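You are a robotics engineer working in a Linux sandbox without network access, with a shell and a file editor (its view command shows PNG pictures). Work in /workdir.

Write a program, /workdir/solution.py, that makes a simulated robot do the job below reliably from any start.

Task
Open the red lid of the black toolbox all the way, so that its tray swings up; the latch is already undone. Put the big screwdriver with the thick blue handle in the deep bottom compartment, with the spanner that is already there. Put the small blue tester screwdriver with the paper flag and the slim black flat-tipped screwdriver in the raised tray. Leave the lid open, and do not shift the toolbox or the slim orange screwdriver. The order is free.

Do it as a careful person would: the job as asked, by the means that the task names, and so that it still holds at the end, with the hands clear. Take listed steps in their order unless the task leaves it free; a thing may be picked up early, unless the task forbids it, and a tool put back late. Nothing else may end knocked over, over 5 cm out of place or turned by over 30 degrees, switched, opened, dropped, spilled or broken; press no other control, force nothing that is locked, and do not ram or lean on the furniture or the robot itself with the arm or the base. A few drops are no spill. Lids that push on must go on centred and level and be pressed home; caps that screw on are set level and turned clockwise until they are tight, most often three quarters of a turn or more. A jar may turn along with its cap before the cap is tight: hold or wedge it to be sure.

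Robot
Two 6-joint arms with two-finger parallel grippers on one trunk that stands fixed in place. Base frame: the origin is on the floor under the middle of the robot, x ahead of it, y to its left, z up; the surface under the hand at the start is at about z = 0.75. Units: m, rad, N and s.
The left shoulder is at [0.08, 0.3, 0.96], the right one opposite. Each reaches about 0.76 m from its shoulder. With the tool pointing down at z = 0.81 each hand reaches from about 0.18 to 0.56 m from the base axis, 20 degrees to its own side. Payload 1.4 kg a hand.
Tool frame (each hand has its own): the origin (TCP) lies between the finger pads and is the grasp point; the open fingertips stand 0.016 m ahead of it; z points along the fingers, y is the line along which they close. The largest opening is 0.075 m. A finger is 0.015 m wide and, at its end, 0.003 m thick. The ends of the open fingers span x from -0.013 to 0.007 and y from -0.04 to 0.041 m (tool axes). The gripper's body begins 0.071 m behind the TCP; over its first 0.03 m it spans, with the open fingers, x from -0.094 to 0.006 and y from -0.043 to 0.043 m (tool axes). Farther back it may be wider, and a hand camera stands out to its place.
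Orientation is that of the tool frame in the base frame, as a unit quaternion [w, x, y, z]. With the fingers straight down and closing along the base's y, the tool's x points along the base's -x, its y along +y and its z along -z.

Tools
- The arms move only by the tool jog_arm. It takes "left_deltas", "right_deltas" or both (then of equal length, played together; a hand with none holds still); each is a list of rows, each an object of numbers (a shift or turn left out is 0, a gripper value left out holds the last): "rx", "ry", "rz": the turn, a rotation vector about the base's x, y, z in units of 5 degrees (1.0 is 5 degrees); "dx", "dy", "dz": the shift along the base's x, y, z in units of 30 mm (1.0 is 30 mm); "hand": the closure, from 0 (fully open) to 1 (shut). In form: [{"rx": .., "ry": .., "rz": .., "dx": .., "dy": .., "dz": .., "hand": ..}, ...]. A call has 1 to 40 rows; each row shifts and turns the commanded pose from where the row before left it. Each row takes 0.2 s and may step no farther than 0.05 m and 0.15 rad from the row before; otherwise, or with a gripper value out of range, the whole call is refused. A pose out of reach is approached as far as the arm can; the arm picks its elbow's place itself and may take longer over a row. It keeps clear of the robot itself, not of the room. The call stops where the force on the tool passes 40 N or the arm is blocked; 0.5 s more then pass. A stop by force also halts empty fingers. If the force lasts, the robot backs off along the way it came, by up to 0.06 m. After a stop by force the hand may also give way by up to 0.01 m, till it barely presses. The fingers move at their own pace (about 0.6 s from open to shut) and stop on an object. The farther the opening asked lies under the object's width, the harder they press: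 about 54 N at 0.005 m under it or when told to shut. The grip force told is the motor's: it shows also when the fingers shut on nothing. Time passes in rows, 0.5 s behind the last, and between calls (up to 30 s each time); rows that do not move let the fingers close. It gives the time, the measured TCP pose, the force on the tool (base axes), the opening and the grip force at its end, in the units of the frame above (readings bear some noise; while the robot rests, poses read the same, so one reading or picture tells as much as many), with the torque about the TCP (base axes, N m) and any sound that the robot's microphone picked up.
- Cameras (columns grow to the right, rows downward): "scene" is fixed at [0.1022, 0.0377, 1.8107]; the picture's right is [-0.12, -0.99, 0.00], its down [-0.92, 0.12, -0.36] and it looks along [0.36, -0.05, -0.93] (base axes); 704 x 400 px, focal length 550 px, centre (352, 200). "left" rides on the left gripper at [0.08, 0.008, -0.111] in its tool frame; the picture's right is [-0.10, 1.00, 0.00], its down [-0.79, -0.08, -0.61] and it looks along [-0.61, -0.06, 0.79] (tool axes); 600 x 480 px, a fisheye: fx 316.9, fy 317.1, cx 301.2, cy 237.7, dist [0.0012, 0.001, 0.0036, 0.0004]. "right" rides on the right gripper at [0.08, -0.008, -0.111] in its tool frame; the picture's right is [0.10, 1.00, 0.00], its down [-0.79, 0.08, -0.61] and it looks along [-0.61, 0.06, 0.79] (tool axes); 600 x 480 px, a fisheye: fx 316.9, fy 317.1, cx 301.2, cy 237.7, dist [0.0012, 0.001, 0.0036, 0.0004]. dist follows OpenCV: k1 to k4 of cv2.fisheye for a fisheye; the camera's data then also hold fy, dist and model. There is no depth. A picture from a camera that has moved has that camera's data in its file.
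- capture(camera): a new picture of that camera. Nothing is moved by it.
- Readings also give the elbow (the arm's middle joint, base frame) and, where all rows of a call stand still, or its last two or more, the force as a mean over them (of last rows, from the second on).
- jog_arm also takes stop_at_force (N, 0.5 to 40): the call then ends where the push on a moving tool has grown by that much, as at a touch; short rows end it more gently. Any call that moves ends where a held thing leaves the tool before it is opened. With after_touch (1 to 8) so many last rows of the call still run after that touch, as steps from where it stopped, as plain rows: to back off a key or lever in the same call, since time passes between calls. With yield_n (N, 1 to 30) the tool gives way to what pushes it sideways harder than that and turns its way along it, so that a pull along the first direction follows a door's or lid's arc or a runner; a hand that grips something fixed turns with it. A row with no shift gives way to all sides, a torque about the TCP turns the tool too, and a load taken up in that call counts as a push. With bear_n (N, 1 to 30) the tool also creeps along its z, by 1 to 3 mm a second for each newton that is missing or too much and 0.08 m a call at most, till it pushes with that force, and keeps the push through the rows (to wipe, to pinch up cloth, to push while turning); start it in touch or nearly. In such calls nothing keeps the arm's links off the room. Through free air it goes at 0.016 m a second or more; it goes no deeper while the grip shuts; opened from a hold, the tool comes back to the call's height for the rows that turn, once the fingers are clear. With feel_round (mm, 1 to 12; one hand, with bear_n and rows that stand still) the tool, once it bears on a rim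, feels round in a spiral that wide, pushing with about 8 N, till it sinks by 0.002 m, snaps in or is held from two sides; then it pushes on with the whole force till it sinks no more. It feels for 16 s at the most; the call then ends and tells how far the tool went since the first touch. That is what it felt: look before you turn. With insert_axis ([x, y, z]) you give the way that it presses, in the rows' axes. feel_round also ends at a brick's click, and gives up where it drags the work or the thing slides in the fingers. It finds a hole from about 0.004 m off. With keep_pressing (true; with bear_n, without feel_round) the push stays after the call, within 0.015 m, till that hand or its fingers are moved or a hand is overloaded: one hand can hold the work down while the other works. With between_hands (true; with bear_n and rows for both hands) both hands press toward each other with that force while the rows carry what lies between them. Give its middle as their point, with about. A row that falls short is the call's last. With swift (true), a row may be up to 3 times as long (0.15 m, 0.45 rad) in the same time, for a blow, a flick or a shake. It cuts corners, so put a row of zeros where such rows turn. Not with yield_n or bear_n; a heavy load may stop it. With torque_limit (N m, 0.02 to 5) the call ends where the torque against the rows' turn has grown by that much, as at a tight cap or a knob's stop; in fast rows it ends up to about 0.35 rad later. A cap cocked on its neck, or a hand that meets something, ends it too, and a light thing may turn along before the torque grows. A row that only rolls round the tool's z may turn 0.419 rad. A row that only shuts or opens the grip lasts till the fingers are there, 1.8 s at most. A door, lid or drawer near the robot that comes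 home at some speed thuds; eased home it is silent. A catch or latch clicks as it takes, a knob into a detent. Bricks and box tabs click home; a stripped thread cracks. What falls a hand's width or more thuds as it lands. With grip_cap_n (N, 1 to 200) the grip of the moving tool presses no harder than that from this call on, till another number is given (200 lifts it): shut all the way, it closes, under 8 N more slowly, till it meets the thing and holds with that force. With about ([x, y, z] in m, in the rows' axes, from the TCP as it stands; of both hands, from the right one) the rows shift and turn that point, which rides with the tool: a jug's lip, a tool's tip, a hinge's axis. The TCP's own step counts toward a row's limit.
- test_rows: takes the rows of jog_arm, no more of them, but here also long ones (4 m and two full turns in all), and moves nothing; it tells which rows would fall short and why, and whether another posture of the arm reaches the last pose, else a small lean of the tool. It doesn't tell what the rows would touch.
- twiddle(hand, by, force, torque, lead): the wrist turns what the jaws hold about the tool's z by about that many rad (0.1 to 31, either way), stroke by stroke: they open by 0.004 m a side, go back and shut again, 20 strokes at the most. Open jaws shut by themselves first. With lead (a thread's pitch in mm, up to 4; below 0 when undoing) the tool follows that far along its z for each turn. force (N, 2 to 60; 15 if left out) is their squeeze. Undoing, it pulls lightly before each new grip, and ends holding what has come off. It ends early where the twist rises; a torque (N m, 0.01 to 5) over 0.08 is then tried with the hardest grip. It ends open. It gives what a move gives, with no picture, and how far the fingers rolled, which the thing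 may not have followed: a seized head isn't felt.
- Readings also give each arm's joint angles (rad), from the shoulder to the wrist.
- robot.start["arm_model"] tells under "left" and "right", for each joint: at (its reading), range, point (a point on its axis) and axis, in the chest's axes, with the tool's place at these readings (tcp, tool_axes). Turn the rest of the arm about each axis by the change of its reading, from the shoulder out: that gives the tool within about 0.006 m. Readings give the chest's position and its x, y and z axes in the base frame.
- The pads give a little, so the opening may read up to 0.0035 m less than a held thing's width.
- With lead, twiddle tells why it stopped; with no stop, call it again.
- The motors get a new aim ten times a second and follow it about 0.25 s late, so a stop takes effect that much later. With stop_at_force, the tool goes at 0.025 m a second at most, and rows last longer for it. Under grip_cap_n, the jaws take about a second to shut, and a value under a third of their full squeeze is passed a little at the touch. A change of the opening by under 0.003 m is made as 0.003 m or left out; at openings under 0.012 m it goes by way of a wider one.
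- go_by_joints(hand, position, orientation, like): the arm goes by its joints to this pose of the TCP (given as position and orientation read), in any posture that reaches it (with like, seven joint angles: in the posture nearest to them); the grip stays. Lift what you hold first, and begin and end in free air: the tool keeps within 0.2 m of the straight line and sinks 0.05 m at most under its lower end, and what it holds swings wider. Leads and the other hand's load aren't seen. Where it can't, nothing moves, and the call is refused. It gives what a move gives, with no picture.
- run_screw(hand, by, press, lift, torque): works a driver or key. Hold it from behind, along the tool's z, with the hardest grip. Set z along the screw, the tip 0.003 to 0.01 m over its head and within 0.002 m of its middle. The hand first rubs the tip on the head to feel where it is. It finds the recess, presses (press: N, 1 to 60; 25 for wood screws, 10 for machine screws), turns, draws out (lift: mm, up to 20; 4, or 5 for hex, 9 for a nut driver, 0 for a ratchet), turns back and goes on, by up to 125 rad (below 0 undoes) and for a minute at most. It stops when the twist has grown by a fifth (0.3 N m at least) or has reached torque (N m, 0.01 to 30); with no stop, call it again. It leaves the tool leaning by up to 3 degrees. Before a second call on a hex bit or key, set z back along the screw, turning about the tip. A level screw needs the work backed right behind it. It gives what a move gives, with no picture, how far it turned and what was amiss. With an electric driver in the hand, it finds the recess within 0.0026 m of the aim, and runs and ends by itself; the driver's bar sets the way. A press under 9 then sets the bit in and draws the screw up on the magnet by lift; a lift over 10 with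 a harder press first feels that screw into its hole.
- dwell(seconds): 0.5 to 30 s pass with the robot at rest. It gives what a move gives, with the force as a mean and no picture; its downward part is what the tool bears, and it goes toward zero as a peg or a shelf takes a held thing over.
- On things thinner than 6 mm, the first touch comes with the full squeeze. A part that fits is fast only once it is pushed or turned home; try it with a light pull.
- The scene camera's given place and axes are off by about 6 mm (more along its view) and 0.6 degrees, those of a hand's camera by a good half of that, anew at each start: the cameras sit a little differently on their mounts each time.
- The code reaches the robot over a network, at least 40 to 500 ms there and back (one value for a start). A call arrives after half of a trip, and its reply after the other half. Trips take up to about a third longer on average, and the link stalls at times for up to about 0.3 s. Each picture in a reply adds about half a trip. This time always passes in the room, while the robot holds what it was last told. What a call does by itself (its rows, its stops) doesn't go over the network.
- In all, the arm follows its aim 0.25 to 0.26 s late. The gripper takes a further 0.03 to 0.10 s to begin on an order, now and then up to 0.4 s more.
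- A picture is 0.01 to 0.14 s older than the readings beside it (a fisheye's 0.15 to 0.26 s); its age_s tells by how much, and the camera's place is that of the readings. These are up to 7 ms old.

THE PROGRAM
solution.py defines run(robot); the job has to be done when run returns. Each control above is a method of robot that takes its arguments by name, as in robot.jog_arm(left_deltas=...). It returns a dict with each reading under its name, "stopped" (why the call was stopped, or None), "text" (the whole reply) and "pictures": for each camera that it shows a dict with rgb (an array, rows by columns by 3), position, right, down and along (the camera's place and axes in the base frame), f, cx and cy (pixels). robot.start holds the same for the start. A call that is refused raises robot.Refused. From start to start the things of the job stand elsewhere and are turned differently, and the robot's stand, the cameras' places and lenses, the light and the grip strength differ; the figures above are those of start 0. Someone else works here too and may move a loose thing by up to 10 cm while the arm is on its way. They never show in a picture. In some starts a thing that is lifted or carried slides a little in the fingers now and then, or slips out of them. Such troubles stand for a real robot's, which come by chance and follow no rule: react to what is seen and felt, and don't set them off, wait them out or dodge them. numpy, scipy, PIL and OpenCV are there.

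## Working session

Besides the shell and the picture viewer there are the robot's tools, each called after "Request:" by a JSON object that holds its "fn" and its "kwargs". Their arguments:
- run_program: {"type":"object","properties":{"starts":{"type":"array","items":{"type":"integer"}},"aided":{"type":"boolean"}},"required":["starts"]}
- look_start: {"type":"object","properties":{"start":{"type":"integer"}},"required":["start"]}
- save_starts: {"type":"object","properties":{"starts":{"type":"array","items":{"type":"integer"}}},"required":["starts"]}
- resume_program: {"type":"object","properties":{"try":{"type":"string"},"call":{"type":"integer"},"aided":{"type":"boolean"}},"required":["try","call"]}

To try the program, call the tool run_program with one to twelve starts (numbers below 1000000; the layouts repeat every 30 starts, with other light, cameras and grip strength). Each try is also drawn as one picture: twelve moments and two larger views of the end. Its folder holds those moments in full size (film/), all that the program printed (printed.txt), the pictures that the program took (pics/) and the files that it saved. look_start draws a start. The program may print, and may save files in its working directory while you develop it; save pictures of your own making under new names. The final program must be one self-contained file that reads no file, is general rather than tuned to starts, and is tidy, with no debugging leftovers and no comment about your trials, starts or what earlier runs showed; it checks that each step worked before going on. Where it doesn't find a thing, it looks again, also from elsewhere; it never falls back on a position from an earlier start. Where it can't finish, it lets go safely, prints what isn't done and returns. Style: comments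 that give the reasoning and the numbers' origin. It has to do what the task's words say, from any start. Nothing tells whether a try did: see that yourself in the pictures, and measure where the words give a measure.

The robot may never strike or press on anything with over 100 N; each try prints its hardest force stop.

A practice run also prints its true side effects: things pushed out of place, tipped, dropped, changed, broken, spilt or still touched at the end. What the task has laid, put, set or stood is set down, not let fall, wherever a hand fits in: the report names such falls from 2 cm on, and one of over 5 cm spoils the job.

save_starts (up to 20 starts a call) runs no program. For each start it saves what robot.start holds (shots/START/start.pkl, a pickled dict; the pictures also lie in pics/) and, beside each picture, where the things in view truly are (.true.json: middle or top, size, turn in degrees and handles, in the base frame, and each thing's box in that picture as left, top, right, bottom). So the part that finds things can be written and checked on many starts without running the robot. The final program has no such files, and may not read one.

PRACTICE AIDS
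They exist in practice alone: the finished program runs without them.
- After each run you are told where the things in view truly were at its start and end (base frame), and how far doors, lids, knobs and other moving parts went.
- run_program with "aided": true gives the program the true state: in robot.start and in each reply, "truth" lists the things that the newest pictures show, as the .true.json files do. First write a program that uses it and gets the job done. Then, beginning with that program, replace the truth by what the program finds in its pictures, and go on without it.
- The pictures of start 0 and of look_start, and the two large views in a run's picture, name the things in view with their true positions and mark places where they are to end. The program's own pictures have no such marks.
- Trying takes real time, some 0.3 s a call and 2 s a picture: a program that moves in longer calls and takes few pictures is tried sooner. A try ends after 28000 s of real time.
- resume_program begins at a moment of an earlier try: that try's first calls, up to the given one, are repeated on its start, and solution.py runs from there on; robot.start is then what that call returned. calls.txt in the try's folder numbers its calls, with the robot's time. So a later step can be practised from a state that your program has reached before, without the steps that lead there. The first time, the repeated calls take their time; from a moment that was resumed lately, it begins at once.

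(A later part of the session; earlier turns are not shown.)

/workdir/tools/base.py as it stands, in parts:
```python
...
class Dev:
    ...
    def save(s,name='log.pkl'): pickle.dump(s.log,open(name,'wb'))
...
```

Request:
{"fn": "run_program", "kwargs": {"starts": [531310,542441,553572,564703,575834,586965,598096,609227,620358,631489]}}

```text
start 531310: the program ran to its end; ended at 296 s after 132 calls; force stops 0; side effects: none; picture: runs/047_start531310/film.png
truly, at the start (base frame, m): toolbox lid middle [0.539, 0.044, 0.871], turned to -0.0 degrees (shut 0.0, open 120.0); big cross-head screwdriver middle [0.477, 0.302, 0.76], turned -43.0 degrees; mains tester screwdriver middle [0.584, -0.22, 0.756], turned -42.0 degrees; toolbox tray inside top [0.546, 0.019, 0.834], turned -90.0 degrees; slim flat screwdriver middle [0.613, 0.21, 0.755], turned 175.0 degrees; tester flag label middle [0.585, -0.247, 0.754], turned to 4.0 degrees (shut 0.0, open 170.0); slim cross-head screwdriver middle [0.608, -0.356, 0.755], turned 0.0 degrees; toolbox latch middle [0.462, 0.044, 0.81], turned to 160.0 degrees (shut 0.0, open 160.0); toolbox handle middle [0.568, 0.044, 0.88], turned to -0.0 degrees (shut 0.0, open 90.0); toolbox middle [0.536, 0.044, 0.797], turned -90.0 degrees; right cable port cover middle [0.8, -0.399, 0.738], turned -90.0 degrees
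truly, at the end (base frame, m): toolbox lid middle [0.674, 0.044, 0.897], turned to 120.0 degrees (shut 0.0, open 120.0); big cross-head screwdriver middle [0.517, 0.049, 0.763], turned -93.0 degrees; toolbox bottom top [0.528, 0.044, 0.754], turned -90.0 degrees; mains tester screwdriver middle [0.614, 0.015, 0.868], turned 96.0 degrees; toolbox tray inside top [0.621, 0.019, 0.862], turned -90.0 degrees; slim flat screwdriver middle [0.625, 0.047, 0.867], turned 100.0 degrees
truly, parts that move: toolbox lid turns from 0 (shut) to 120 (open) degrees: -0 at the start, -0 to 120 on the way, 120 at the end; tester flag label turns from 0 (shut) to 170 (open) degrees: 4 at the start, 4 to 4.1 on the way, 4.1 at the end; toolbox latch turns from 0 (shut) to 160 (open) degrees: 160 at the start, 160 to 160 on the way, 160 at the end; toolbox handle turns from 0 (shut) to 90 (open) degrees: -0 at the start, -0 to -0 on the way, 0 at the end; toolbox tray turns from 0 (shut) to 120 (open) degrees: 120 at the start, 120 to 120 on the way, 120 at the end; left tray link turns from 0 (shut) to 120 (open) degrees: 120 at the start, 120 to 120 on the way, 120 at the end; right tray link turns from 0 (shut) to 120 (open) degrees: 120 at the start, 120 to 120 on the way, 120 at the end
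Done: the lid is open and the screwdrivers are in their places.

start 542441: the program ran to its end; ended at 272 s after 124 calls; force stops 0; side effects: none; picture: runs/047_start542441/film.png
truly, at the start (base frame, m): toolbox lid middle [0.53, -0.05, 0.871], turned to -0.0 degrees (shut 0.0, open 120.0); big cross-head screwdriver middle [0.441, 0.226, 0.76], turned -90.0 degrees; mains tester screwdriver middle [0.549, -0.359, 0.756], turned -135.0 degrees; toolbox tray inside top [0.537, -0.075, 0.834], turned -90.0 degrees; slim flat screwdriver middle [0.641, 0.292, 0.755], turned 86.0 degrees; tester flag label middle [0.522, -0.357, 0.754], turned to 4.0 degrees (shut 0.0, open 170.0); toolbox latch middle [0.453, -0.05, 0.81], turned to 160.0 degrees (shut 0.0, open 160.0); slim cross-head screwdriver middle [0.599, -0.45, 0.755], turned 0.0 degrees; toolbox handle middle [0.559, -0.05, 0.88], turned to -0.0 degrees (shut 0.0, open 90.0); toolbox middle [0.527, -0.05, 0.797], turned -90.0 degrees
truly, at the end (base frame, m): toolbox lid middle [0.665, -0.05, 0.897], turned to 120.0 degrees (shut 0.0, open 120.0); big cross-head screwdriver middle [0.501, -0.04, 0.763], turned -99.0 degrees; toolbox bottom top [0.519, -0.05, 0.754], turned -90.0 degrees; mains tester screwdriver middle [0.603, -0.084, 0.868], turned 90.0 degrees; toolbox tray inside top [0.612, -0.075, 0.862], turned -90.0 degrees; slim flat screwdriver middle [0.623, -0.061, 0.867], turned -97.0 degrees
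truly, parts that move: toolbox lid turns from 0 (shut) to 120 (open) degrees: -0 at the start, -0 to 120 on the way, 120 at the end; tester flag label turns from 0 (shut) to 170 (open) degrees: 4 at the start, 4 to 4.2 on the way, 4.2 at the end; toolbox latch turns from 0 (shut) to 160 (open) degrees: 160 at the start, 160 to 160 on the way, 160 at the end; toolbox handle turns from 0 (shut) to 90 (open) degrees: -0 at the start, -0 to -0 on the way, 0 at the end; toolbox tray turns from 0 (shut) to 120 (open) degrees: 120 at the start, 120 to 120 on the way, 120 at the end; left tray link turns from 0 (shut) to 120 (open) degrees: 120 at the start, 120 to 120 on the way, 120 at the end; right tray link turns from 0 (shut) to 120 (open) degrees: 120 at the start, 120 to 120 on the way, 120 at the end
Done: the lid is open and the screwdrivers are in their places.

start 553572: the program ran to its end; ended at 284 s after 119 calls; force stops 0; side effects: none; picture: runs/047_start553572/film.png
truly, at the start (base frame, m): toolbox lid middle [0.539, 0.011, 0.871], turned to -0.0 degrees (shut 0.0, open 120.0); big cross-head screwdriver middle [0.502, 0.29, 0.76], turned -114.0 degrees; mains tester screwdriver middle [0.519, -0.256, 0.756], turned -109.0 degrees; toolbox tray inside top [0.546, -0.014, 0.834], turned -90.0 degrees; slim flat screwdriver middle [0.619, 0.257, 0.755], turned 76.0 degrees; tester flag label middle [0.494, -0.267, 0.754], turned to 4.0 degrees (shut 0.0, open 170.0); slim cross-head screwdriver middle [0.608, -0.389, 0.755], turned 0.0 degrees; toolbox latch middle [0.462, 0.011, 0.81], turned to 160.0 degrees (shut 0.0, open 160.0); toolbox handle middle [0.568, 0.011, 0.88], turned to -0.0 degrees (shut 0.0, open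 90.0); toolbox middle [0.536, 0.011, 0.797], turned -90.0 degrees
truly, at the end (base frame, m): toolbox lid middle [0.674, 0.011, 0.897], turned to 120.0 degrees (shut 0.0, open 120.0); big cross-head screwdriver middle [0.531, 0.022, 0.773], turned 87.0 degrees; toolbox bottom top [0.528, 0.011, 0.754], turned -90.0 degrees; mains tester screwdriver middle [0.622, -0.025, 0.868], turned -89.0 degrees; toolbox tray inside top [0.621, -0.014, 0.862], turned -90.0 degrees; slim flat screwdriver middle [0.635, 0.009, 0.867], turned 89.0 degrees
truly, parts that move: toolbox lid turns from 0 (shut) to 120 (open) degrees: -0 at the start, -0 to 120 on the way, 120 at the end; tester flag label turns from 0 (shut) to 170 (open) degrees: 4 at the start, -47.8 to 4.1 on the way, -47.8 at the end; toolbox latch turns from 0 (shut) to 160 (open) degrees: 160 at the start, 160 to 160 on the way, 160 at the end; toolbox handle turns from 0 (shut) to 90 (open) degrees: -0 at the start, -0 to -0 on the way, 0 at the end; toolbox tray turns from 0 (shut) to 120 (open) degrees: 120 at the start, 120 to 120 on the way, 120 at the end; right tray link turns from 0 (shut) to 120 (open) degrees: 120 at the start, 120 to 120 on the way, 120 at the end; left tray link turns from 0 (shut) to 120 (open) degrees: 120 at the start, 120 to 120 on the way, 120 at the end
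Done: the lid is open and the screwdrivers are in their places.

start 564703: the program ran to its end; ended at 270 s after 116 calls; force stops 0; side effects: none; picture: runs/047_start564703/film.png
truly, at the start (base frame, m): toolbox lid middle [0.573, -0.05, 0.871], turned to -0.0 degrees (shut 0.0, open 120.0); big cross-head screwdriver middle [0.426, 0.161, 0.76], turned -90.0 degrees; mains tester screwdriver middle [0.458, -0.334, 0.756], turned 163.0 degrees; toolbox tray inside top [0.58, -0.075, 0.834], turned -90.0 degrees; slim flat screwdriver middle [0.564, 0.206, 0.755], turned 118.0 degrees; tester flag label middle [0.446, -0.309, 0.754], turned to 4.0 degrees (shut 0.0, open 170.0); toolbox latch middle [0.496, -0.05, 0.81], turned to 160.0 degrees (shut 0.0, open 160.0); slim cross-head screwdriver middle [0.642, -0.45, 0.755], turned 0.0 degrees; toolbox middle [0.57, -0.05, 0.797], turned -90.0 degrees; toolbox handle middle [0.602, -0.05, 0.88], turned to -0.0 degrees (shut 0.0, open 90.0); right cable port cover middle [0.75, -0.399, 0.738], turned -90.0 degrees
truly, at the end (base frame, m): toolbox lid middle [0.708, -0.05, 0.897], turned to 120.0 degrees (shut 0.0, open 120.0); big cross-head screwdriver middle [0.551, -0.044, 0.768], turned -108.0 degrees; toolbox bottom top [0.562, -0.05, 0.754], turned -90.0 degrees; mains tester screwdriver middle [0.65, -0.081, 0.868], turned 91.0 degrees; toolbox tray inside top [0.655, -0.075, 0.862], turned -90.0 degrees; slim flat screwdriver middle [0.673, -0.038, 0.867], turned 89.0 degrees
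truly, parts that move: toolbox lid turns from 0 (shut) to 120 (open) degrees: -0 at the start, -0 to 120 on the way, 120 at the end; tester flag label turns from 0 (shut) to 170 (open) degrees: 4 at the start, 3.2 to 4.1 on the way, 3.2 at the end; toolbox latch turns from 0 (shut) to 160 (open) degrees: 160 at the start, 160 to 160 on the way, 160 at the end; toolbox handle turns from 0 (shut) to 90 (open) degrees: -0 at the start, -0 to -0 on the way, 0 at the end; left tray link turns from 0 (shut) to 120 (open) degrees: 120 at the start, 120 to 120 on the way, 120 at the end; toolbox tray turns from 0 (shut) to 120 (open) degrees: 120 at the start, 120 to 120 on the way, 120 at the end; right tray link turns from 0 (shut) to 120 (open) degrees: 120 at the start, 120 to 120 on the way, 120 at the end
Done: the lid is open and the screwdrivers are in their places.

start 575834: the program ran to its end; ended at 235 s after 118 calls; force stops 0; side effects: none; picture: runs/047_start575834/film.png
truly, at the start (base frame, m): toolbox lid middle [0.539, 0.029, 0.871], turned to -0.0 degrees (shut 0.0, open 120.0); big cross-head screwdriver middle [0.516, 0.237, 0.76], turned 168.0 degrees; mains tester screwdriver middle [0.611, -0.263, 0.756], turned 41.0 degrees; toolbox tray inside top [0.546, 0.004, 0.834], turned -90.0 degrees; slim flat screwdriver middle [0.568, 0.35, 0.755], turned 117.0 degrees; slim cross-head screwdriver middle [0.608, -0.371, 0.755], turned 0.0 degrees; tester flag label middle [0.638, -0.267, 0.754], turned to 4.0 degrees (shut 0.0, open 170.0); toolbox latch middle [0.462, 0.029, 0.81], turned to 160.0 degrees (shut 0.0, open 160.0); toolbox handle middle [0.568, 0.029, 0.88], turned to -0.0 degrees (shut 0.0, open 90.0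); toolbox middle [0.536, 0.029, 0.797], turned -90.0 degrees
truly, at the end (base frame, m): toolbox lid middle [0.674, 0.029, 0.897], turned to 120.0 degrees (shut 0.0, open 120.0); big cross-head screwdriver middle [0.524, 0.042, 0.769], turned 93.0 degrees; toolbox bottom top [0.528, 0.029, 0.754], turned -90.0 degrees; mains tester screwdriver middle [0.62, 0.0, 0.868], turned 94.0 degrees; toolbox tray inside top [0.621, 0.004, 0.862], turned -90.0 degrees; slim flat screwdriver middle [0.636, 0.025, 0.867], turned 89.0 degrees
truly, parts that move: toolbox lid turns from 0 (shut) to 120 (open) degrees: -0 at the start, -0 to 120 on the way, 120 at the end; tester flag label turns from 0 (shut) to 170 (open) degrees: 4 at the start, 3.6 to 4.1 on the way, 3.6 at the end; toolbox latch turns from 0 (shut) to 160 (open) degrees: 160 at the start, 160 to 160 on the way, 160 at the end; toolbox handle turns from 0 (shut) to 90 (open) degrees: -0 at the start, -0 to -0 on the way, 0 at the end; toolbox tray turns from 0 (shut) to 120 (open) degrees: 120 at the start, 120 to 120 on the way, 120 at the end; right tray link turns from 0 (shut) to 120 (open) degrees: 120 at the start, 120 to 120 on the way, 120 at the end; left tray link turns from 0 (shut) to 120 (open) degrees: 120 at the start, 120 to 120 on the way, 120 at the end
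Done: the lid is open and the screwdrivers are in their places.

start 586965: the program ran to its end; ended at 278 s after 119 calls; force stops 0; side effects: none; picture: runs/047_start586965/film.png
truly, at the start (base frame, m): toolbox lid middle [0.539, 0.145, 0.871], turned to -0.0 degrees (shut 0.0, open 120.0); big cross-head screwdriver middle [0.45, 0.421, 0.76], turned -90.0 degrees; mains tester screwdriver middle [0.558, -0.081, 0.756], turned -91.0 degrees; toolbox tray inside top [0.546, 0.12, 0.834], turned -90.0 degrees; slim flat screwdriver middle [0.53, 0.426, 0.755], turned 114.0 degrees; toolbox latch middle [0.462, 0.145, 0.81], turned to 160.0 degrees (shut 0.0, open 160.0); toolbox handle middle [0.568, 0.145, 0.88], turned to -0.0 degrees (shut 0.0, open 90.0); toolbox middle [0.536, 0.145, 0.797], turned -90.0 degrees; slim cross-head screwdriver middle [0.608, -0.255, 0.755], turned 0.0 degrees; tester flag label middle [0.538, -0.099, 0.754], turned to 4.0 degrees (shut 0.0, open 170.0); right cable port cover middle [0.8, -0.349, 0.738], turned -90.0 degrees
truly, at the end (base frame, m): toolbox lid middle [0.674, 0.145, 0.897], turned to 120.0 degrees (shut 0.0, open 120.0); big cross-head screwdriver middle [0.518, 0.139, 0.768], turned -90.0 degrees; toolbox bottom top [0.528, 0.145, 0.754], turned -90.0 degrees; mains tester screwdriver middle [0.632, 0.099, 0.868], turned -93.0 degrees; toolbox tray inside top [0.621, 0.12, 0.862], turned -90.0 degrees; slim flat screwdriver middle [0.621, 0.125, 0.867], turned 85.0 degrees
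truly, parts that move: toolbox lid turns from 0 (shut) to 120 (open) degrees: -0 at the start, -0 to 120 on the way, 120 at the end; toolbox latch turns from 0 (shut) to 160 (open) degrees: 160 at the start, 160 to 160 on the way, 160 at the end; toolbox handle turns from 0 (shut) to 90 (open) degrees: -0 at the start, -0 to -0 on the way, 0 at the end; tester flag label turns from 0 (shut) to 170 (open) degrees: 4 at the start, -39.7 to 4 on the way, -39.7 at the end; toolbox tray turns from 0 (shut) to 120 (open) degrees: 120 at the start, 120 to 120 on the way, 120 at the end; right tray link turns from 0 (shut) to 120 (open) degrees: 120 at the start, 120 to 120 on the way, 120 at the end; left tray link turns from 0 (shut) to 120 (open) degrees: 120 at the start, 120 to 120 on the way, 120 at the end
Done: the lid is open and the screwdrivers are in their places.

start 598096: the program ran to its end; ended at 231 s after 115 calls; force stops 0; side effects: none; picture: runs/047_start598096/film.png
truly, at the start (base frame, m): toolbox lid middle [0.489, -0.182, 0.871], turned to -0.0 degrees (shut 0.0, open 120.0); big cross-head screwdriver middle [0.4, 0.094, 0.76], turned -90.0 degrees; mains tester screwdriver middle [0.443, -0.424, 0.756], turned 123.0 degrees; toolbox tray inside top [0.496, -0.207, 0.834], turned -90.0 degrees; slim flat screwdriver middle [0.475, 0.134, 0.755], turned -109.0 degrees; toolbox latch middle [0.412, -0.182, 0.81], turned to 160.0 degrees (shut 0.0, open 160.0); tester flag label middle [0.45, -0.398, 0.754], turned to 4.0 degrees (shut 0.0, open 170.0); toolbox handle middle [0.518, -0.182, 0.88], turned to -0.0 degrees (shut 0.0, open 90.0); toolbox middle [0.486, -0.182, 0.797], turned -90.0 degrees; slim cross-head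 screwdriver middle [0.558, -0.582, 0.755], turned 0.0 degrees; right cable port cover middle [0.75, -0.399, 0.738], turned -90.0 degrees
truly, at the end (base frame, m): toolbox lid middle [0.624, -0.182, 0.897], turned to 120.0 degrees (shut 0.0, open 120.0); big cross-head screwdriver middle [0.466, -0.182, 0.768], turned -79.0 degrees; toolbox bottom top [0.478, -0.182, 0.754], turned -90.0 degrees; mains tester screwdriver middle [0.585, -0.193, 0.868], turned 85.0 degrees; toolbox tray inside top [0.571, -0.207, 0.862], turned -90.0 degrees; slim flat screwdriver middle [0.564, -0.205, 0.867], turned -90.0 degrees; slim cross-head screwdriver middle [0.558, -0.582, 0.755], turned 0.0 degrees
truly, parts that move: toolbox lid turns from 0 (shut) to 120 (open) degrees: -0 at the start, -0 to 120 on the way, 120 at the end; toolbox latch turns from 0 (shut) to 160 (open) degrees: 160 at the start, 160 to 160 on the way, 160 at the end; tester flag label turns from 0 (shut) to 170 (open) degrees: 4 at the start, -67.9 to 4 on the way, -67.9 at the end; toolbox handle turns from 0 (shut) to 90 (open) degrees: -0 at the start, -0 to -0 on the way, 0 at the end; toolbox tray turns from 0 (shut) to 120 (open) degrees: 120 at the start, 120 to 120 on the way, 120 at the end; right tray link turns from 0 (shut) to 120 (open) degrees: 120 at the start, 120 to 120 on the way, 120 at the end; left tray link turns from 0 (shut) to 120 (open) degrees: 120 at the start, 120 to 120 on the way, 120 at the end
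Done: the lid is open and the screwdrivers are in their places.

start 609227: the program ran to its end; ended at 250 s after 118 calls; force stops 0; side effects: none; picture: runs/047_start609227/film.png
truly, at the start (base frame, m): toolbox lid middle [0.579, -0.05, 0.871], turned to -0.0 degrees (shut 0.0, open 120.0); big cross-head screwdriver middle [0.543, 0.34, 0.76], turned -5.0 degrees; mains tester screwdriver middle [0.592, -0.266, 0.756], turned 150.0 degrees; toolbox tray inside top [0.586, -0.075, 0.834], turned -90.0 degrees; slim flat screwdriver middle [0.635, 0.264, 0.755], turned -26.0 degrees; tester flag label middle [0.586, -0.24, 0.754], turned to 4.0 degrees (shut 0.0, open 170.0); toolbox latch middle [0.502, -0.05, 0.81], turned to 160.0 degrees (shut 0.0, open 160.0); slim cross-head screwdriver middle [0.648, -0.45, 0.755], turned 0.0 degrees; toolbox middle [0.576, -0.05, 0.797], turned -90.0 degrees; toolbox handle middle [0.608, -0.05, 0.88], turned to -0.0 degrees (shut 0.0, open 90.0)
truly, at the end (base frame, m): toolbox lid middle [0.714, -0.05, 0.897], turned to 120.0 degrees (shut 0.0, open 120.0); big cross-head screwdriver middle [0.578, -0.032, 0.773], turned -97.0 degrees; toolbox bottom top [0.568, -0.05, 0.754], turned -90.0 degrees; mains tester screwdriver middle [0.666, -0.066, 0.868], turned -95.0 degrees; toolbox tray inside top [0.661, -0.075, 0.862], turned -90.0 degrees; slim flat screwdriver middle [0.683, -0.062, 0.867], turned -96.0 degrees
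truly, parts that move: toolbox lid turns from 0 (shut) to 120 (open) degrees: -0 at the start, -0 to 120 on the way, 120 at the end; tester flag label turns from 0 (shut) to 170 (open) degrees: 4 at the start, -42.5 to 4.1 on the way, -42.5 at the end; toolbox latch turns from 0 (shut) to 160 (open) degrees: 160 at the start, 160 to 160 on the way, 160 at the end; toolbox handle turns from 0 (shut) to 90 (open) degrees: -0 at the start, -0 to -0 on the way, 0 at the end; left tray link turns from 0 (shut) to 120 (open) degrees: 120 at the start, 120 to 120 on the way, 120 at the end; toolbox tray turns from 0 (shut) to 120 (open) degrees: 120 at the start, 120 to 120 on the way, 120 at the end; right tray link turns from 0 (shut) to 120 (open) degrees: 120 at the start, 120 to 120 on the way, 120 at the end
Done: the lid is open and the screwdrivers are in their places.

start 620358: the program ran to its end; ended at 229 s after 110 calls; force stops 0; side effects: none; picture: runs/047_start620358/film.png
truly, at the start (base frame, m): toolbox lid middle [0.489, -0.225, 0.871], turned to -0.0 degrees (shut 0.0, open 120.0); big cross-head screwdriver middle [0.397, 0.171, 0.76], turned 169.0 degrees; mains tester screwdriver middle [0.444, -0.442, 0.756], turned 0.0 degrees; toolbox tray inside top [0.496, -0.25, 0.834], turned -90.0 degrees; slim flat screwdriver middle [0.56, 0.074, 0.755], turned 76.0 degrees; toolbox latch middle [0.412, -0.225, 0.81], turned to 160.0 degrees (shut 0.0, open 160.0); toolbox handle middle [0.518, -0.225, 0.88], turned to -0.0 degrees (shut 0.0, open 90.0); toolbox middle [0.486, -0.225, 0.797], turned -90.0 degrees; tester flag label middle [0.462, -0.462, 0.754], turned to 4.0 degrees (shut 0.0, open 170.0); slim cross-head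 screwdriver middle [0.558, -0.625, 0.755], turned 0.0 degrees; right cable port cover middle [0.75, -0.399, 0.738], turned -90.0 degrees
truly, at the end (base frame, m): toolbox lid middle [0.624, -0.225, 0.897], turned to 120.0 degrees (shut 0.0, open 120.0); big cross-head screwdriver middle [0.461, -0.22, 0.763], turned 83.0 degrees; toolbox bottom top [0.478, -0.225, 0.754], turned -90.0 degrees; mains tester screwdriver middle [0.574, -0.248, 0.868], turned -91.0 degrees; toolbox tray inside top [0.571, -0.25, 0.862], turned -90.0 degrees; slim flat screwdriver middle [0.557, -0.242, 0.867], turned -89.0 degrees; slim cross-head screwdriver middle [0.558, -0.625, 0.755], turned 0.0 degrees
truly, parts that move: toolbox lid turns from 0 (shut) to 120 (open) degrees: -0 at the start, -0 to 120 on the way, 120 at the end; toolbox latch turns from 0 (shut) to 160 (open) degrees: 160 at the start, 160 to 160 on the way, 160 at the end; toolbox handle turns from 0 (shut) to 90 (open) degrees: -0 at the start, -0 to -0 on the way, 0 at the end; tester flag label turns from 0 (shut) to 170 (open) degrees: 4 at the start, -7.5 to 4.1 on the way, -7.5 at the end; toolbox tray turns from 0 (shut) to 120 (open) degrees: 120 at the start, 120 to 120 on the way, 120 at the end; left tray link turns from 0 (shut) to 120 (open) degrees: 120 at the start, 120 to 120 on the way, 120 at the end; right tray link turns from 0 (shut) to 120 (open) degrees: 120 at the start, 120 to 120 on the way, 120 at the end
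Done: the lid is open and the screwdrivers are in their places.

start 631489: the program ran to its end; ended at 316 s after 143 calls; force stops 0; side effects: none; picture: runs/047_start631489/film.png
truly, at the start (base frame, m): toolbox lid middle [0.662, -0.05, 0.871], turned to -0.0 degrees (shut 0.0, open 120.0); big cross-head screwdriver middle [0.5, 0.157, 0.76], turned 121.0 degrees; mains tester screwdriver middle [0.569, -0.334, 0.756], turned 8.0 degrees; toolbox tray inside top [0.669, -0.075, 0.834], turned -90.0 degrees; slim flat screwdriver middle [0.639, 0.245, 0.755], turned -14.0 degrees; tester flag label middle [0.59, -0.352, 0.754], turned to 4.0 degrees (shut 0.0, open 170.0); toolbox latch middle [0.585, -0.05, 0.81], turned to 160.0 degrees (shut 0.0, open 160.0); toolbox middle [0.659, -0.05, 0.797], turned -90.0 degrees; slim cross-head screwdriver middle [0.731, -0.45, 0.755], turned 0.0 degrees; toolbox handle middle [0.691, -0.05, 0.88], turned to -0.0 degrees (shut 0.0, open 90.0)
truly, at the end (base frame, m): toolbox lid middle [0.797, -0.051, 0.897], turned to 120.0 degrees (shut 0.0, open 120.0); big cross-head screwdriver middle [0.648, -0.074, 0.773], turned 120.0 degrees; toolbox bottom top [0.65, -0.05, 0.754], turned -90.0 degrees; mains tester screwdriver middle [0.755, -0.083, 0.868], turned 93.0 degrees; toolbox tray inside top [0.744, -0.076, 0.862], turned -90.0 degrees; slim flat screwdriver middle [0.772, -0.083, 0.867], turned 90.0 degrees
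truly, parts that move: toolbox lid turns from 0 (shut) to 120 (open) degrees: -0 at the start, -0 to 120 on the way, 120 at the end; tester flag label turns from 0 (shut) to 170 (open) degrees: 4 at the start, 3.5 to 4.1 on the way, 3.5 at the end; toolbox latch turns from 0 (shut) to 160 (open) degrees: 160 at the start, 160 to 160 on the way, 160 at the end; toolbox handle turns from 0 (shut) to 90 (open) degrees: -0 at the start, -0 to -0 on the way, 0 at the end; toolbox tray turns from 0 (shut) to 120 (open) degrees: 120 at the start, 120 to 120 on the way, 120 at the end; right tray link turns from 0 (shut) to 120 (open) degrees: 120 at the start, 120 to 120 on the way, 120 at the end; left tray link turns from 0 (shut) to 120 (open) degrees: 120 at the start, 120 to 120 on the way, 120 at the end
Done: the lid is open and the screwdrivers are in their places.
```

Request:
{"fn": "run_program", "kwargs": {"starts": [642620,653751,664882,676013,687144,698275,709406,720537,731668,742799]}}

```text
start 642620: the program ran to its end; ended at 213 s after 112 calls; force stops 0; side effects: none; picture: runs/048_start642620/film.png
truly, at the start (base frame, m): toolbox lid middle [0.489, -0.203, 0.871], turned to -0.0 degrees (shut 0.0, open 120.0); big cross-head screwdriver middle [0.474, 0.152, 0.76], turned 175.0 degrees; mains tester screwdriver middle [0.554, -0.426, 0.756], turned 19.0 degrees; toolbox tray inside top [0.496, -0.228, 0.834], turned -90.0 degrees; slim flat screwdriver middle [0.505, 0.087, 0.755], turned 176.0 degrees; toolbox latch middle [0.412, -0.203, 0.81], turned to 160.0 degrees (shut 0.0, open 160.0); toolbox handle middle [0.518, -0.203, 0.88], turned to -0.0 degrees (shut 0.0, open 90.0); toolbox middle [0.486, -0.203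, 0.797], turned -90.0 degrees; tester flag label middle [0.578, -0.439, 0.754], turned to 4.0 degrees (shut 0.0, open 170.0); slim cross-head screwdriver middle [0.558, -0.603, 0.755], turned 0.0 degrees; right cable port cover middle [0.75, -0.399, 0.738], turned -90.0 degrees
truly, at the end (base frame, m): toolbox lid middle [0.624, -0.203, 0.897], turned to 120.0 degrees (shut 0.0, open 120.0); big cross-head screwdriver middle [0.471, -0.205, 0.768], turned -87.0 degrees; toolbox bottom top [0.478, -0.203, 0.754], turned -90.0 degrees; mains tester screwdriver middle [0.558, -0.224, 0.868], turned 88.0 degrees; toolbox tray inside top [0.571, -0.228, 0.862], turned -90.0 degrees; slim flat screwdriver middle [0.579, -0.229, 0.867], turned -95.0 degrees
truly, parts that move: toolbox lid turns from 0 (shut) to 120 (open) degrees: -0 at the start, -0 to 120 on the way, 120 at the end; toolbox latch turns from 0 (shut) to 160 (open) degrees: 160 at the start, 160 to 160 on the way, 160 at the end; toolbox handle turns from 0 (shut) to 90 (open) degrees: -0 at the start, -0 to -0 on the way, 0 at the end; tester flag label turns from 0 (shut) to 170 (open) degrees: 4 at the start, 4 to 4.1 on the way, 4 at the end; toolbox tray turns from 0 (shut) to 120 (open) degrees: 120 at the start, 120 to 120 on the way, 120 at the end; left tray link turns from 0 (shut) to 120 (open) degrees: 120 at the start, 120 to 120 on the way, 120 at the end; right tray link turns from 0 (shut) to 120 (open) degrees: 120 at the start, 120 to 120 on the way, 120 at the end
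Done: the lid is open and the screwdrivers are in their places.

start 653751: the program ran to its end; ended at 224 s after 117 calls; force stops 0; side effects: none; picture: runs/048_start653751/film.png
truly, at the start (base frame, m): toolbox lid middle [0.492, 0.0, 0.871], turned to -0.0 degrees (shut 0.0, open 120.0); big cross-head screwdriver middle [0.403, 0.276, 0.76], turned -90.0 degrees; mains tester screwdriver middle [0.471, -0.25, 0.756], turned 0.0 degrees; toolbox tray inside top [0.499, -0.025, 0.834], turned -90.0 degrees; slim flat screwdriver middle [0.618, 0.305, 0.755], turned -88.0 degrees; tester flag label middle [0.489, -0.27, 0.754], turned to 4.0 degrees (shut 0.0, open 170.0); slim cross-head screwdriver middle [0.561, -0.4, 0.755], turned 0.0 degrees; toolbox latch middle [0.415, 0.0, 0.81], turned to 160.0 degrees (shut 0.0, open 160.0); toolbox handle middle [0.521, 0.0, 0.88], turned to -0.0 degrees (shut 0.0, open 90.0); toolbox middle [0.489, 0.0, 0.797], turned -90.0 degrees
truly, at the end (base frame, m): toolbox lid middle [0.627, 0.0, 0.897], turned to 120.0 degrees (shut 0.0, open 120.0); big cross-head screwdriver middle [0.473, -0.001, 0.768], turned -90.0 degrees; toolbox bottom top [0.481, 0.0, 0.754], turned -90.0 degrees; mains tester screwdriver middle [0.585, -0.027, 0.868], turned 92.0 degrees; toolbox tray inside top [0.574, -0.025, 0.862], turned -90.0 degrees; slim flat screwdriver middle [0.559, -0.011, 0.867], turned -95.0 degrees
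truly, parts that move: toolbox lid turns from 0 (shut) to 120 (open) degrees: -0 at the start, -0 to 120 on the way, 120 at the end; tester flag label turns from 0 (shut) to 170 (open) degrees: 4 at the start, 4 to 4.2 on the way, 4.2 at the end; toolbox latch turns from 0 (shut) to 160 (open) degrees: 160 at the start, 160 to 160 on the way, 160 at the end; toolbox handle turns from 0 (shut) to 90 (open) degrees: -0 at the start, -0 to -0 on the way, 0 at the end; toolbox tray turns from 0 (shut) to 120 (open) degrees: 120 at the start, 120 to 120 on the way, 120 at the end; left tray link turns from 0 (shut) to 120 (open) degrees: 120 at the start, 120 to 120 on the way, 120 at the end; right tray link turns from 0 (shut) to 120 (open) degrees: 120 at the start, 120 to 120 on the way, 120 at the end
Done: the lid is open and the screwdrivers are in their places.

start 664882: the program ran to its end; ended at 262 s after 122 calls; force stops 0; side effects: none; picture: runs/048_start664882/film.png
truly, at the start (base frame, m): toolbox lid middle [0.589, 0.052, 0.871], turned to -0.0 degrees (shut 0.0, open 120.0); big cross-head screwdriver middle [0.5, 0.328, 0.76], turned -90.0 degrees; mains tester screwdriver middle [0.671, -0.176, 0.756], turned -1.0 degrees; toolbox tray inside top [0.596, 0.027, 0.834], turned -90.0 degrees; slim flat screwdriver middle [0.609, 0.327, 0.755], turned -41.0 degrees; slim cross-head screwdriver middle [0.658, -0.348, 0.755], turned 0.0 degrees; toolbox latch middle [0.512, 0.052, 0.81], turned to 160.0 degrees (shut 0.0, open 160.0); toolbox middle [0.586, 0.052, 0.797], turned -90.0 degrees; toolbox handle middle [0.618, 0.052, 0.88], turned to -0.0 degrees (shut 0.0, open 90.0); tester flag label middle [0.689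, -0.196, 0.754], turned to 4.0 degrees (shut 0.0, open 170.0)
truly, at the end (base frame, m): toolbox lid middle [0.724, 0.052, 0.897], turned to 120.0 degrees (shut 0.0, open 120.0); big cross-head screwdriver middle [0.558, 0.058, 0.763], turned -97.0 degrees; toolbox bottom top [0.578, 0.052, 0.754], turned -90.0 degrees; mains tester screwdriver middle [0.685, 0.032, 0.868], turned 93.0 degrees; toolbox tray inside top [0.671, 0.027, 0.862], turned -90.0 degrees; slim flat screwdriver middle [0.697, 0.041, 0.867], turned -86.0 degrees
truly, parts that move: toolbox lid turns from 0 (shut) to 120 (open) degrees: -0 at the start, -0 to 120 on the way, 120 at the end; toolbox latch turns from 0 (shut) to 160 (open) degrees: 160 at the start, 160 to 160 on the way, 160 at the end; toolbox handle turns from 0 (shut) to 90 (open) degrees: -0 at the start, -0 to -0 on the way, 0 at the end; tester flag label turns from 0 (shut) to 170 (open) degrees: 4 at the start, 3.5 to 4.1 on the way, 3.5 at the end; toolbox tray turns from 0 (shut) to 120 (open) degrees: 120 at the start, 120 to 120 on the way, 120 at the end; right tray link turns from 0 (shut) to 120 (open) degrees: 120 at the start, 120 to 120 on the way, 120 at the end; left tray link turns from 0 (shut) to 120 (open) degrees: 120 at the start, 120 to 120 on the way, 120 at the end
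Done: the lid is open and the screwdrivers are in their places.

start 676013: the program ran to its end; ended at 389 s after 176 calls; force stops 0; side effects: none; picture: runs/048_start676013/film.png
truly, at the start (base frame, m): toolbox lid middle [0.649, -0.1, 0.871], turned to -0.0 degrees (shut 0.0, open 120.0); big cross-head screwdriver middle [0.531, 0.264, 0.76], turned -86.0 degrees; mains tester screwdriver middle [0.635, -0.371, 0.756], turned -78.0 degrees; toolbox tray inside top [0.656, -0.125, 0.834], turned -90.0 degrees; slim flat screwdriver middle [0.539, 0.145, 0.755], turned -169.0 degrees; tester flag label middle [0.619, -0.393, 0.754], turned to 4.0 degrees (shut 0.0, open 170.0); toolbox latch middle [0.572, -0.1, 0.81], turned to 160.0 degrees (shut 0.0, open 160.0); toolbox middle [0.646, -0.1, 0.797], turned -90.0 degrees; toolbox handle middle [0.678, -0.1, 0.88], turned to -0.0 degrees (shut 0.0, open 90.0); slim cross-head screwdriver middle [0.718, -0.5, 0.755], turned 0.0 degrees
truly, at the end (base frame, m): toolbox lid middle [0.784, -0.1, 0.897], turned to 120.0 degrees (shut 0.0, open 120.0); big cross-head screwdriver middle [0.655, -0.117, 0.775], turned 88.0 degrees; toolbox bottom top [0.638, -0.1, 0.754], turned -90.0 degrees; mains tester screwdriver middle [0.731, -0.115, 0.868], turned 94.0 degrees; toolbox tray inside top [0.731, -0.125, 0.862], turned -90.0 degrees; slim flat screwdriver middle [0.751, -0.116, 0.867], turned 88.0 degrees
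truly, parts that move: toolbox lid turns from 0 (shut) to 120 (open) degrees: -0 at the start, -0 to 120 on the way, 120 at the end; tester flag label turns from 0 (shut) to 170 (open) degrees: 4 at the start, -9.9 to 4.1 on the way, -9.9 at the end; toolbox latch turns from 0 (shut) to 160 (open) degrees: 160 at the start, 160 to 160 on the way, 160 at the end; toolbox handle turns from 0 (shut) to 90 (open) degrees: -0 at the start, -0 to -0 on the way, 0 at the end; left tray link turns from 0 (shut) to 120 (open) degrees: 120 at the start, 120 to 120 on the way, 120 at the end; toolbox tray turns from 0 (shut) to 120 (open) degrees: 120 at the start, 120 to 120 on the way, 120 at the end; right tray link turns from 0 (shut) to 120 (open) degrees: 120 at the start, 120 to 120 on the way, 120 at the end
Done: the lid is open and the screwdrivers are in their places.

start 687144: the program ran to its end; ended at 263 s after 113 calls; force stops 0; side effects: none; picture: runs/048_start687144/film.png
truly, at the start (base frame, m): toolbox lid middle [0.539, -0.298, 0.871], turned to -0.0 degrees (shut 0.0, open 120.0); big cross-head screwdriver middle [0.481, -0.036, 0.76], turned 126.0 degrees; mains tester screwdriver middle [0.475, -0.516, 0.756], turned -133.0 degrees; toolbox tray inside top [0.546, -0.323, 0.834], turned -90.0 degrees; slim flat screwdriver middle [0.576, -0.077, 0.755], turned -92.0 degrees; tester flag label middle [0.448, -0.516, 0.754], turned to 4.0 degrees (shut 0.0, open 170.0); toolbox latch middle [0.462, -0.298, 0.81], turned to 160.0 degrees (shut 0.0, open 160.0); slim cross-head screwdriver middle [0.608, -0.698, 0.755], turned 0.0 degrees
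truly, at the end (base frame, m): toolbox lid middle [0.674, -0.298, 0.897], turned to 120.0 degrees (shut 0.0, open 120.0); big cross-head screwdriver middle [0.521, -0.281, 0.765], turned 80.0 degrees; toolbox bottom top [0.528, -0.298, 0.754], turned -90.0 degrees; mains tester screwdriver middle [0.629, -0.319, 0.868], turned -88.0 degrees; toolbox tray inside top [0.621, -0.323, 0.862], turned -90.0 degrees; slim flat screwdriver middle [0.614, -0.307, 0.867], turned 88.0 degrees
truly, parts that move: toolbox lid turns from 0 (shut) to 120 (open) degrees: -0 at the start, -0 to 120 on the way, 120 at the end; tester flag label turns from 0 (shut) to 170 (open) degrees: 4 at the start, -28.3 to 4.1 on the way, -28.3 at the end; toolbox latch turns from 0 (shut) to 160 (open) degrees: 160 at the start, 160 to 160 on the way, 160 at the end; toolbox handle turns from 0 (shut) to 90 (open) degrees: -0 at the start, -0 to 0.1 on the way, 0.1 at the end; left tray link turns from 0 (shut) to 120 (open) degrees: 120 at the start, 120 to 120 on the way, 120 at the end; toolbox tray turns from 0 (shut) to 120 (open) degrees: 120 at the start, 120 to 120 on the way, 120 at the end; right tray link turns from 0 (shut) to 120 (open) degrees: 120 at the start, 120 to 120 on the way, 120 at the end
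Setback: the toolbox is not where it was expected.
Done: the lid is open and the screwdrivers are in their places.

start 698275: the program ran to its end; ended at 340 s after 165 calls; force stops 0; side effects: none; picture: runs/048_start698275/film.png
truly, at the start (base frame, m): toolbox lid middle [0.589, -0.079, 0.871], turned to -0.0 degrees (shut 0.0, open 120.0); big cross-head screwdriver middle [0.538, 0.174, 0.76], turned 99.0 degrees; mains tester screwdriver middle [0.605, -0.328, 0.756], turned -56.0 degrees; toolbox tray inside top [0.596, -0.104, 0.834], turned -90.0 degrees; slim flat screwdriver middle [0.656, 0.213, 0.755], turned 132.0 degrees; tester flag label middle [0.598, -0.355, 0.754], turned to 4.0 degrees (shut 0.0, open 170.0); toolbox latch middle [0.512, -0.079, 0.81], turned to 160.0 degrees (shut 0.0, open 160.0); toolbox middle [0.586, -0.079, 0.797], turned -90.0 degrees; toolbox handle middle [0.618, -0.079, 0.88], turned to -0.0 degrees (shut 0.0, open 90.0); slim cross-head screwdriver middle [0.658, -0.479, 0.755], turned 0.0 degrees
truly, at the end (base frame, m): toolbox lid middle [0.724, -0.079, 0.897], turned to 120.0 degrees (shut 0.0, open 120.0); big cross-head screwdriver middle [0.576, -0.081, 0.771], turned 94.0 degrees; toolbox bottom top [0.578, -0.079, 0.754], turned -90.0 degrees; mains tester screwdriver middle [0.665, -0.104, 0.868], turned -92.0 degrees; toolbox tray inside top [0.671, -0.104, 0.862], turned -90.0 degrees; slim flat screwdriver middle [0.682, -0.09, 0.867], turned 88.0 degrees
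truly, parts that move: toolbox lid turns from 0 (shut) to 120 (open) degrees: -0 at the start, -0 to 120 on the way, 120 at the end; tester flag label turns from 0 (shut) to 170 (open) degrees: 4 at the start, -50.3 to 4.1 on the way, -50.2 at the end; toolbox latch turns from 0 (shut) to 160 (open) degrees: 160 at the start, 160 to 160 on the way, 160 at the end; toolbox handle turns from 0 (shut) to 90 (open) degrees: -0 at the start, -0 to -0 on the way, 0 at the end; left tray link turns from 0 (shut) to 120 (open) degrees: 120 at the start, 120 to 120 on the way, 120 at the end; toolbox tray turns from 0 (shut) to 120 (open) degrees: 120 at the start, 120 to 120 on the way, 120 at the end; right tray link turns from 0 (shut) to 120 (open) degrees: 120 at the start, 120 to 120 on the way, 120 at the end
Done: the lid is open and the screwdrivers are in their places.

start 709406: the program ran to its end; ended at 221 s after 115 calls; force stops 0; side effects: none; picture: runs/048_start709406/film.png
truly, at the start (base frame, m): toolbox lid middle [0.589, 0.101, 0.871], turned to -0.0 degrees (shut 0.0, open 120.0); big cross-head screwdriver middle [0.521, 0.367, 0.76], turned -147.0 degrees; mains tester screwdriver middle [0.51, -0.076, 0.756], turned -13.0 degrees; toolbox tray inside top [0.596, 0.076, 0.834], turned -90.0 degrees; slim flat screwdriver middle [0.67, 0.344, 0.755], turned -49.0 degrees; toolbox latch middle [0.512, 0.101, 0.81], turned to 160.0 degrees (shut 0.0, open 160.0); tester flag label middle [0.523, -0.099, 0.754], turned to 4.0 degrees (shut 0.0, open 170.0); slim cross-head screwdriver middle [0.658, -0.299, 0.755], turned 0.0 degrees; toolbox middle [0.586, 0.101, 0.797], turned -90.0 degrees; toolbox handle middle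 [0.618, 0.101, 0.88], turned to -0.0 degrees (shut 0.0, open 90.0)
truly, at the end (base frame, m): toolbox lid middle [0.724, 0.101, 0.897], turned to 120.0 degrees (shut 0.0, open 120.0); big cross-head screwdriver middle [0.572, 0.095, 0.768], turned -88.0 degrees; toolbox bottom top [0.578, 0.101, 0.754], turned -90.0 degrees; mains tester screwdriver middle [0.681, 0.092, 0.868], turned -91.0 degrees; toolbox tray inside top [0.671, 0.076, 0.862], turned -90.0 degrees; slim flat screwdriver middle [0.692, 0.075, 0.867], turned -97.0 degrees
truly, parts that move: toolbox lid turns from 0 (shut) to 120 (open) degrees: -0 at the start, -0 to 120 on the way, 120 at the end; toolbox latch turns from 0 (shut) to 160 (open) degrees: 160 at the start, 160 to 160 on the way, 160 at the end; tester flag label turns from 0 (shut) to 170 (open) degrees: 4 at the start, -46.5 to 4.1 on the way, -46.4 at the end; toolbox handle turns from 0 (shut) to 90 (open) degrees: -0 at the start, -0 to -0 on the way, 0 at the end; toolbox tray turns from 0 (shut) to 120 (open) degrees: 120 at the start, 120 to 120 on the way, 120 at the end; right tray link turns from 0 (shut) to 120 (open) degrees: 120 at the start, 120 to 120 on the way, 120 at the end; left tray link turns from 0 (shut) to 120 (open) degrees: 120 at the start, 120 to 120 on the way, 120 at the end
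Done: the lid is open and the screwdrivers are in their places.

start 720537: the program ran to its end; ended at 280 s after 145 calls; force stops 0; side effects: none; picture: runs/048_start720537/film.png
truly, at the start (base frame, m): toolbox lid middle [0.552, -0.1, 0.871], turned to -0.0 degrees (shut 0.0, open 120.0); big cross-head screwdriver middle [0.526, 0.182, 0.76], turned 105.0 degrees; mains tester screwdriver middle [0.659, -0.411, 0.756], turned -15.0 degrees; toolbox tray inside top [0.559, -0.125, 0.834], turned -90.0 degrees; slim flat screwdriver middle [0.669, 0.128, 0.755], turned -9.0 degrees; toolbox latch middle [0.475, -0.1, 0.81], turned to 160.0 degrees (shut 0.0, open 160.0); toolbox middle [0.549, -0.1, 0.797], turned -90.0 degrees; toolbox handle middle [0.581, -0.1, 0.88], turned to -0.0 degrees (shut 0.0, open 90.0); slim cross-head screwdriver middle [0.621, -0.5, 0.755], turned 0.0 degrees; tester flag label middle [0.671, -0.435, 0.754], turned to 4.0 degrees (shut 0.0, open 170.0)
truly, at the end (base frame, m): toolbox lid middle [0.687, -0.1, 0.897], turned to 120.0 degrees (shut 0.0, open 120.0); big cross-head screwdriver middle [0.526, -0.083, 0.763], turned 86.0 degrees; toolbox bottom top [0.541, -0.1, 0.754], turned -90.0 degrees; mains tester screwdriver middle [0.642, -0.12, 0.868], turned 92.0 degrees; toolbox tray inside top [0.634, -0.125, 0.862], turned -90.0 degrees; slim flat screwdriver middle [0.657, -0.105, 0.867], turned -92.0 degrees
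truly, parts that move: toolbox lid turns from 0 (shut) to 120 (open) degrees: -0 at the start, -0 to 120 on the way, 120 at the end; toolbox latch turns from 0 (shut) to 160 (open) degrees: 160 at the start, 160 to 160 on the way, 160 at the end; toolbox handle turns from 0 (shut) to 90 (open) degrees: -0 at the start, -0 to -0 on the way, 0 at the end; tester flag label turns from 0 (shut) to 170 (open) degrees: 4 at the start, 4 to 4.1 on the way, 4.1 at the end; left tray link turns from 0 (shut) to 120 (open) degrees: 120 at the start, 120 to 120 on the way, 120 at the end; toolbox tray turns from 0 (shut) to 120 (open) degrees: 120 at the start, 120 to 120 on the way, 120 at the end; right tray link turns from 0 (shut) to 120 (open) degrees: 120 at the start, 120 to 120 on the way, 120 at the end
Done: the lid is open and the screwdrivers are in their places.

start 731668: the program ran to its end; ended at 285 s after 145 calls; force stops 0; side effects: none; picture: runs/048_start731668/film.png
truly, at the start (base frame, m): toolbox lid middle [0.589, -0.02, 0.871], turned to -0.0 degrees (shut 0.0, open 120.0); big cross-head screwdriver middle [0.562, 0.184, 0.76], turned 165.0 degrees; mains tester screwdriver middle [0.564, -0.307, 0.756], turned -163.0 degrees; toolbox tray inside top [0.596, -0.045, 0.834], turned -90.0 degrees; slim flat screwdriver middle [0.585, 0.312, 0.755], turned -38.0 degrees; tester flag label middle [0.541, -0.294, 0.754], turned to 4.0 degrees (shut 0.0, open 170.0); slim cross-head screwdriver middle [0.658, -0.42, 0.755], turned 0.0 degrees; toolbox latch middle [0.512, -0.02, 0.81], turned to 160.0 degrees (shut 0.0, open 160.0); toolbox middle [0.586, -0.02, 0.797], turned -90.0 degrees; toolbox handle middle [0.618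, -0.02, 0.88], turned to -0.0 degrees (shut 0.0, open 90.0)
truly, at the end (base frame, m): toolbox lid middle [0.724, -0.02, 0.897], turned to 120.0 degrees (shut 0.0, open 120.0); big cross-head screwdriver middle [0.548, -0.028, 0.763], turned 89.0 degrees; toolbox bottom top [0.578, -0.02, 0.754], turned -90.0 degrees; mains tester screwdriver middle [0.677, -0.039, 0.868], turned -93.0 degrees; toolbox tray inside top [0.671, -0.045, 0.862], turned -90.0 degrees; slim flat screwdriver middle [0.693, -0.034, 0.867], turned -92.0 degrees
truly, parts that move: toolbox lid turns from 0 (shut) to 120 (open) degrees: -0 at the start, -0 to 120 on the way, 120 at the end; tester flag label turns from 0 (shut) to 170 (open) degrees: 4 at the start, -21.4 to 4 on the way, -21 at the end; toolbox latch turns from 0 (shut) to 160 (open) degrees: 160 at the start, 160 to 160 on the way, 160 at the end; toolbox handle turns from 0 (shut) to 90 (open) degrees: -0 at the start, -0 to -0 on the way, 0 at the end; toolbox tray turns from 0 (shut) to 120 (open) degrees: 120 at the start, 120 to 120 on the way, 120 at the end; left tray link turns from 0 (shut) to 120 (open) degrees: 120 at the start, 120 to 120 on the way, 120 at the end; right tray link turns from 0 (shut) to 120 (open) degrees: 120 at the start, 120 to 120 on the way, 120 at the end
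Done: the lid is open and the screwdrivers are in their places.

start 742799: the program ran to its end; ended at 270 s after 114 calls; force stops 0; side effects: none; picture: runs/048_start742799/film.png
truly, at the start (base frame, m): toolbox lid middle [0.539, 0.042, 0.871], turned to -0.0 degrees (shut 0.0, open 120.0); big cross-head screwdriver middle [0.476, 0.313, 0.76], turned 98.0 degrees; mains tester screwdriver middle [0.537, -0.251, 0.756], turned 59.0 degrees; toolbox tray inside top [0.546, 0.017, 0.834], turned -90.0 degrees; slim flat screwdriver middle [0.574, 0.323, 0.755], turned -54.0 degrees; tester flag label middle [0.563, -0.246, 0.754], turned to 4.0 degrees (shut 0.0, open 170.0); slim cross-head screwdriver middle [0.608, -0.358, 0.755], turned 0.0 degrees; toolbox latch middle [0.462, 0.042, 0.81], turned to 160.0 degrees (shut 0.0, open 160.0); toolbox handle middle [0.568, 0.042, 0.88], turned to -0.0 degrees (shut 0.0, open 90.0); toolbox middle [0.536, 0.042, 0.797], turned -90.0 degrees; right cable port cover middle [0.8, -0.349, 0.738], turned -90.0 degrees
truly, at the end (base frame, m): toolbox lid middle [0.674, 0.042, 0.897], turned to 120.0 degrees (shut 0.0, open 120.0); big cross-head screwdriver middle [0.513, 0.059, 0.763], turned -94.0 degrees; toolbox bottom top [0.528, 0.042, 0.754], turned -90.0 degrees; mains tester screwdriver middle [0.633, 0.009, 0.868], turned 95.0 degrees; toolbox tray inside top [0.621, 0.017, 0.862], turned -90.0 degrees; slim flat screwdriver middle [0.614, 0.023, 0.867], turned -92.0 degrees
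truly, parts that move: toolbox lid turns from 0 (shut) to 120 (open) degrees: -0 at the start, -0 to 120 on the way, 120 at the end; tester flag label turns from 0 (shut) to 170 (open) degrees: 4 at the start, 3.9 to 4.1 on the way, 3.9 at the end; toolbox latch turns from 0 (shut) to 160 (open) degrees: 160 at the start, 160 to 160 on the way, 160 at the end; toolbox handle turns from 0 (shut) to 90 (open) degrees: -0 at the start, -0 to 0.1 on the way, 0.1 at the end; right tray link turns from 0 (shut) to 120 (open) degrees: 120 at the start, 120 to 120 on the way, 120 at the end; toolbox tray turns from 0 (shut) to 120 (open) degrees: 120 at the start, 120 to 120 on the way, 120 at the end; left tray link turns from 0 (shut) to 120 (open) degrees: 120 at the start, 120 to 120 on the way, 120 at the end
Done: the lid is open and the screwdrivers are in their places.
```

```bash
cd /workdir && ls runs/048_start687144/pics | grep png | tr '\n' ' '; echo; ls runs/048_start676013/pics | grep png | tr '\n' ' '; echo; ls runs/047_start631489/pics | grep png | tr '\n' ' '
python3 - <<'P'
from PIL import Image, ImageDraw
import glob
fs=sorted(glob.glob('/workdir/runs/048_start687144/pics/*.png'))[9:]
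W=Image.new('RGB',(1500,240*((len(fs)+4)//5)))
for i,f in enumerate(fs):
    im=Image.open(f).convert('RGB'); im.thumbnail((300,240)); im=im.point(lambda v:int(255*(v/255)**0.7))
    ImageDraw.Draw(im).text((3,3),f.split('/')[-1],fill=(255,255,0)); W.paste(im,((i%5)*300,(i//5)*240))
W.save('/tmp/m.png')
P
```

```text
000_left.png 000_right.png 000_scene.png 010_scene.png 013_right.png 018_right.png 020_right.png 021_right.png 042_scene.png 047_right.png 064_right.png 067_right.png 070_scene.png 071_right.png 074_right.png 076_right.png 083_scene.png 086_right.png 089_right.png 103_right.png 106_right.png 108_right.png 114_scene.png 117_right.png 132_right.png 134_right.png 136_right.png 142_scene.png 
000_left.png 000_right.png 000_scene.png 007_right.png 010_scene.png 013_right.png 020_right.png 024_right.png 025_right.png 046_scene.png 049_left.png 053_left.png 068_left.png 072_left.png 074_left.png 082_scene.png 086_right.png 102_right.png 105_right.png 107_right.png 113_scene.png 115_right.png 118_scene.png 121_left.png 124_left.png 138_left.png 141_left.png 143_left.png 149_scene.png 151_right.png 155_right.png 168_right.png 171_right.png 173_right.png 179_scene.png 181_right.png 185_right.png 198_right.png 201_right.png 203_right.png 208_scene.png 
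000_left.png 000_right.png 000_scene.png 007_right.png 010_scene.png 013_right.png 018_right.png 020_right.png 025_right.png 047_scene.png 052_right.png 065_right.png 068_right.png 070_right.png 077_scene.png 080_left.png 082_left.png 086_left.png 100_left.png 103_left.png 105_left.png 111_scene.png 114_right.png 117_right.png 130_right.png 133_right.png 135_right.png 141_scene.png 143_right.png 146_scene.png 149_right.png 162_right.png 165_right.png 167_right.png 173_scene.png 
```

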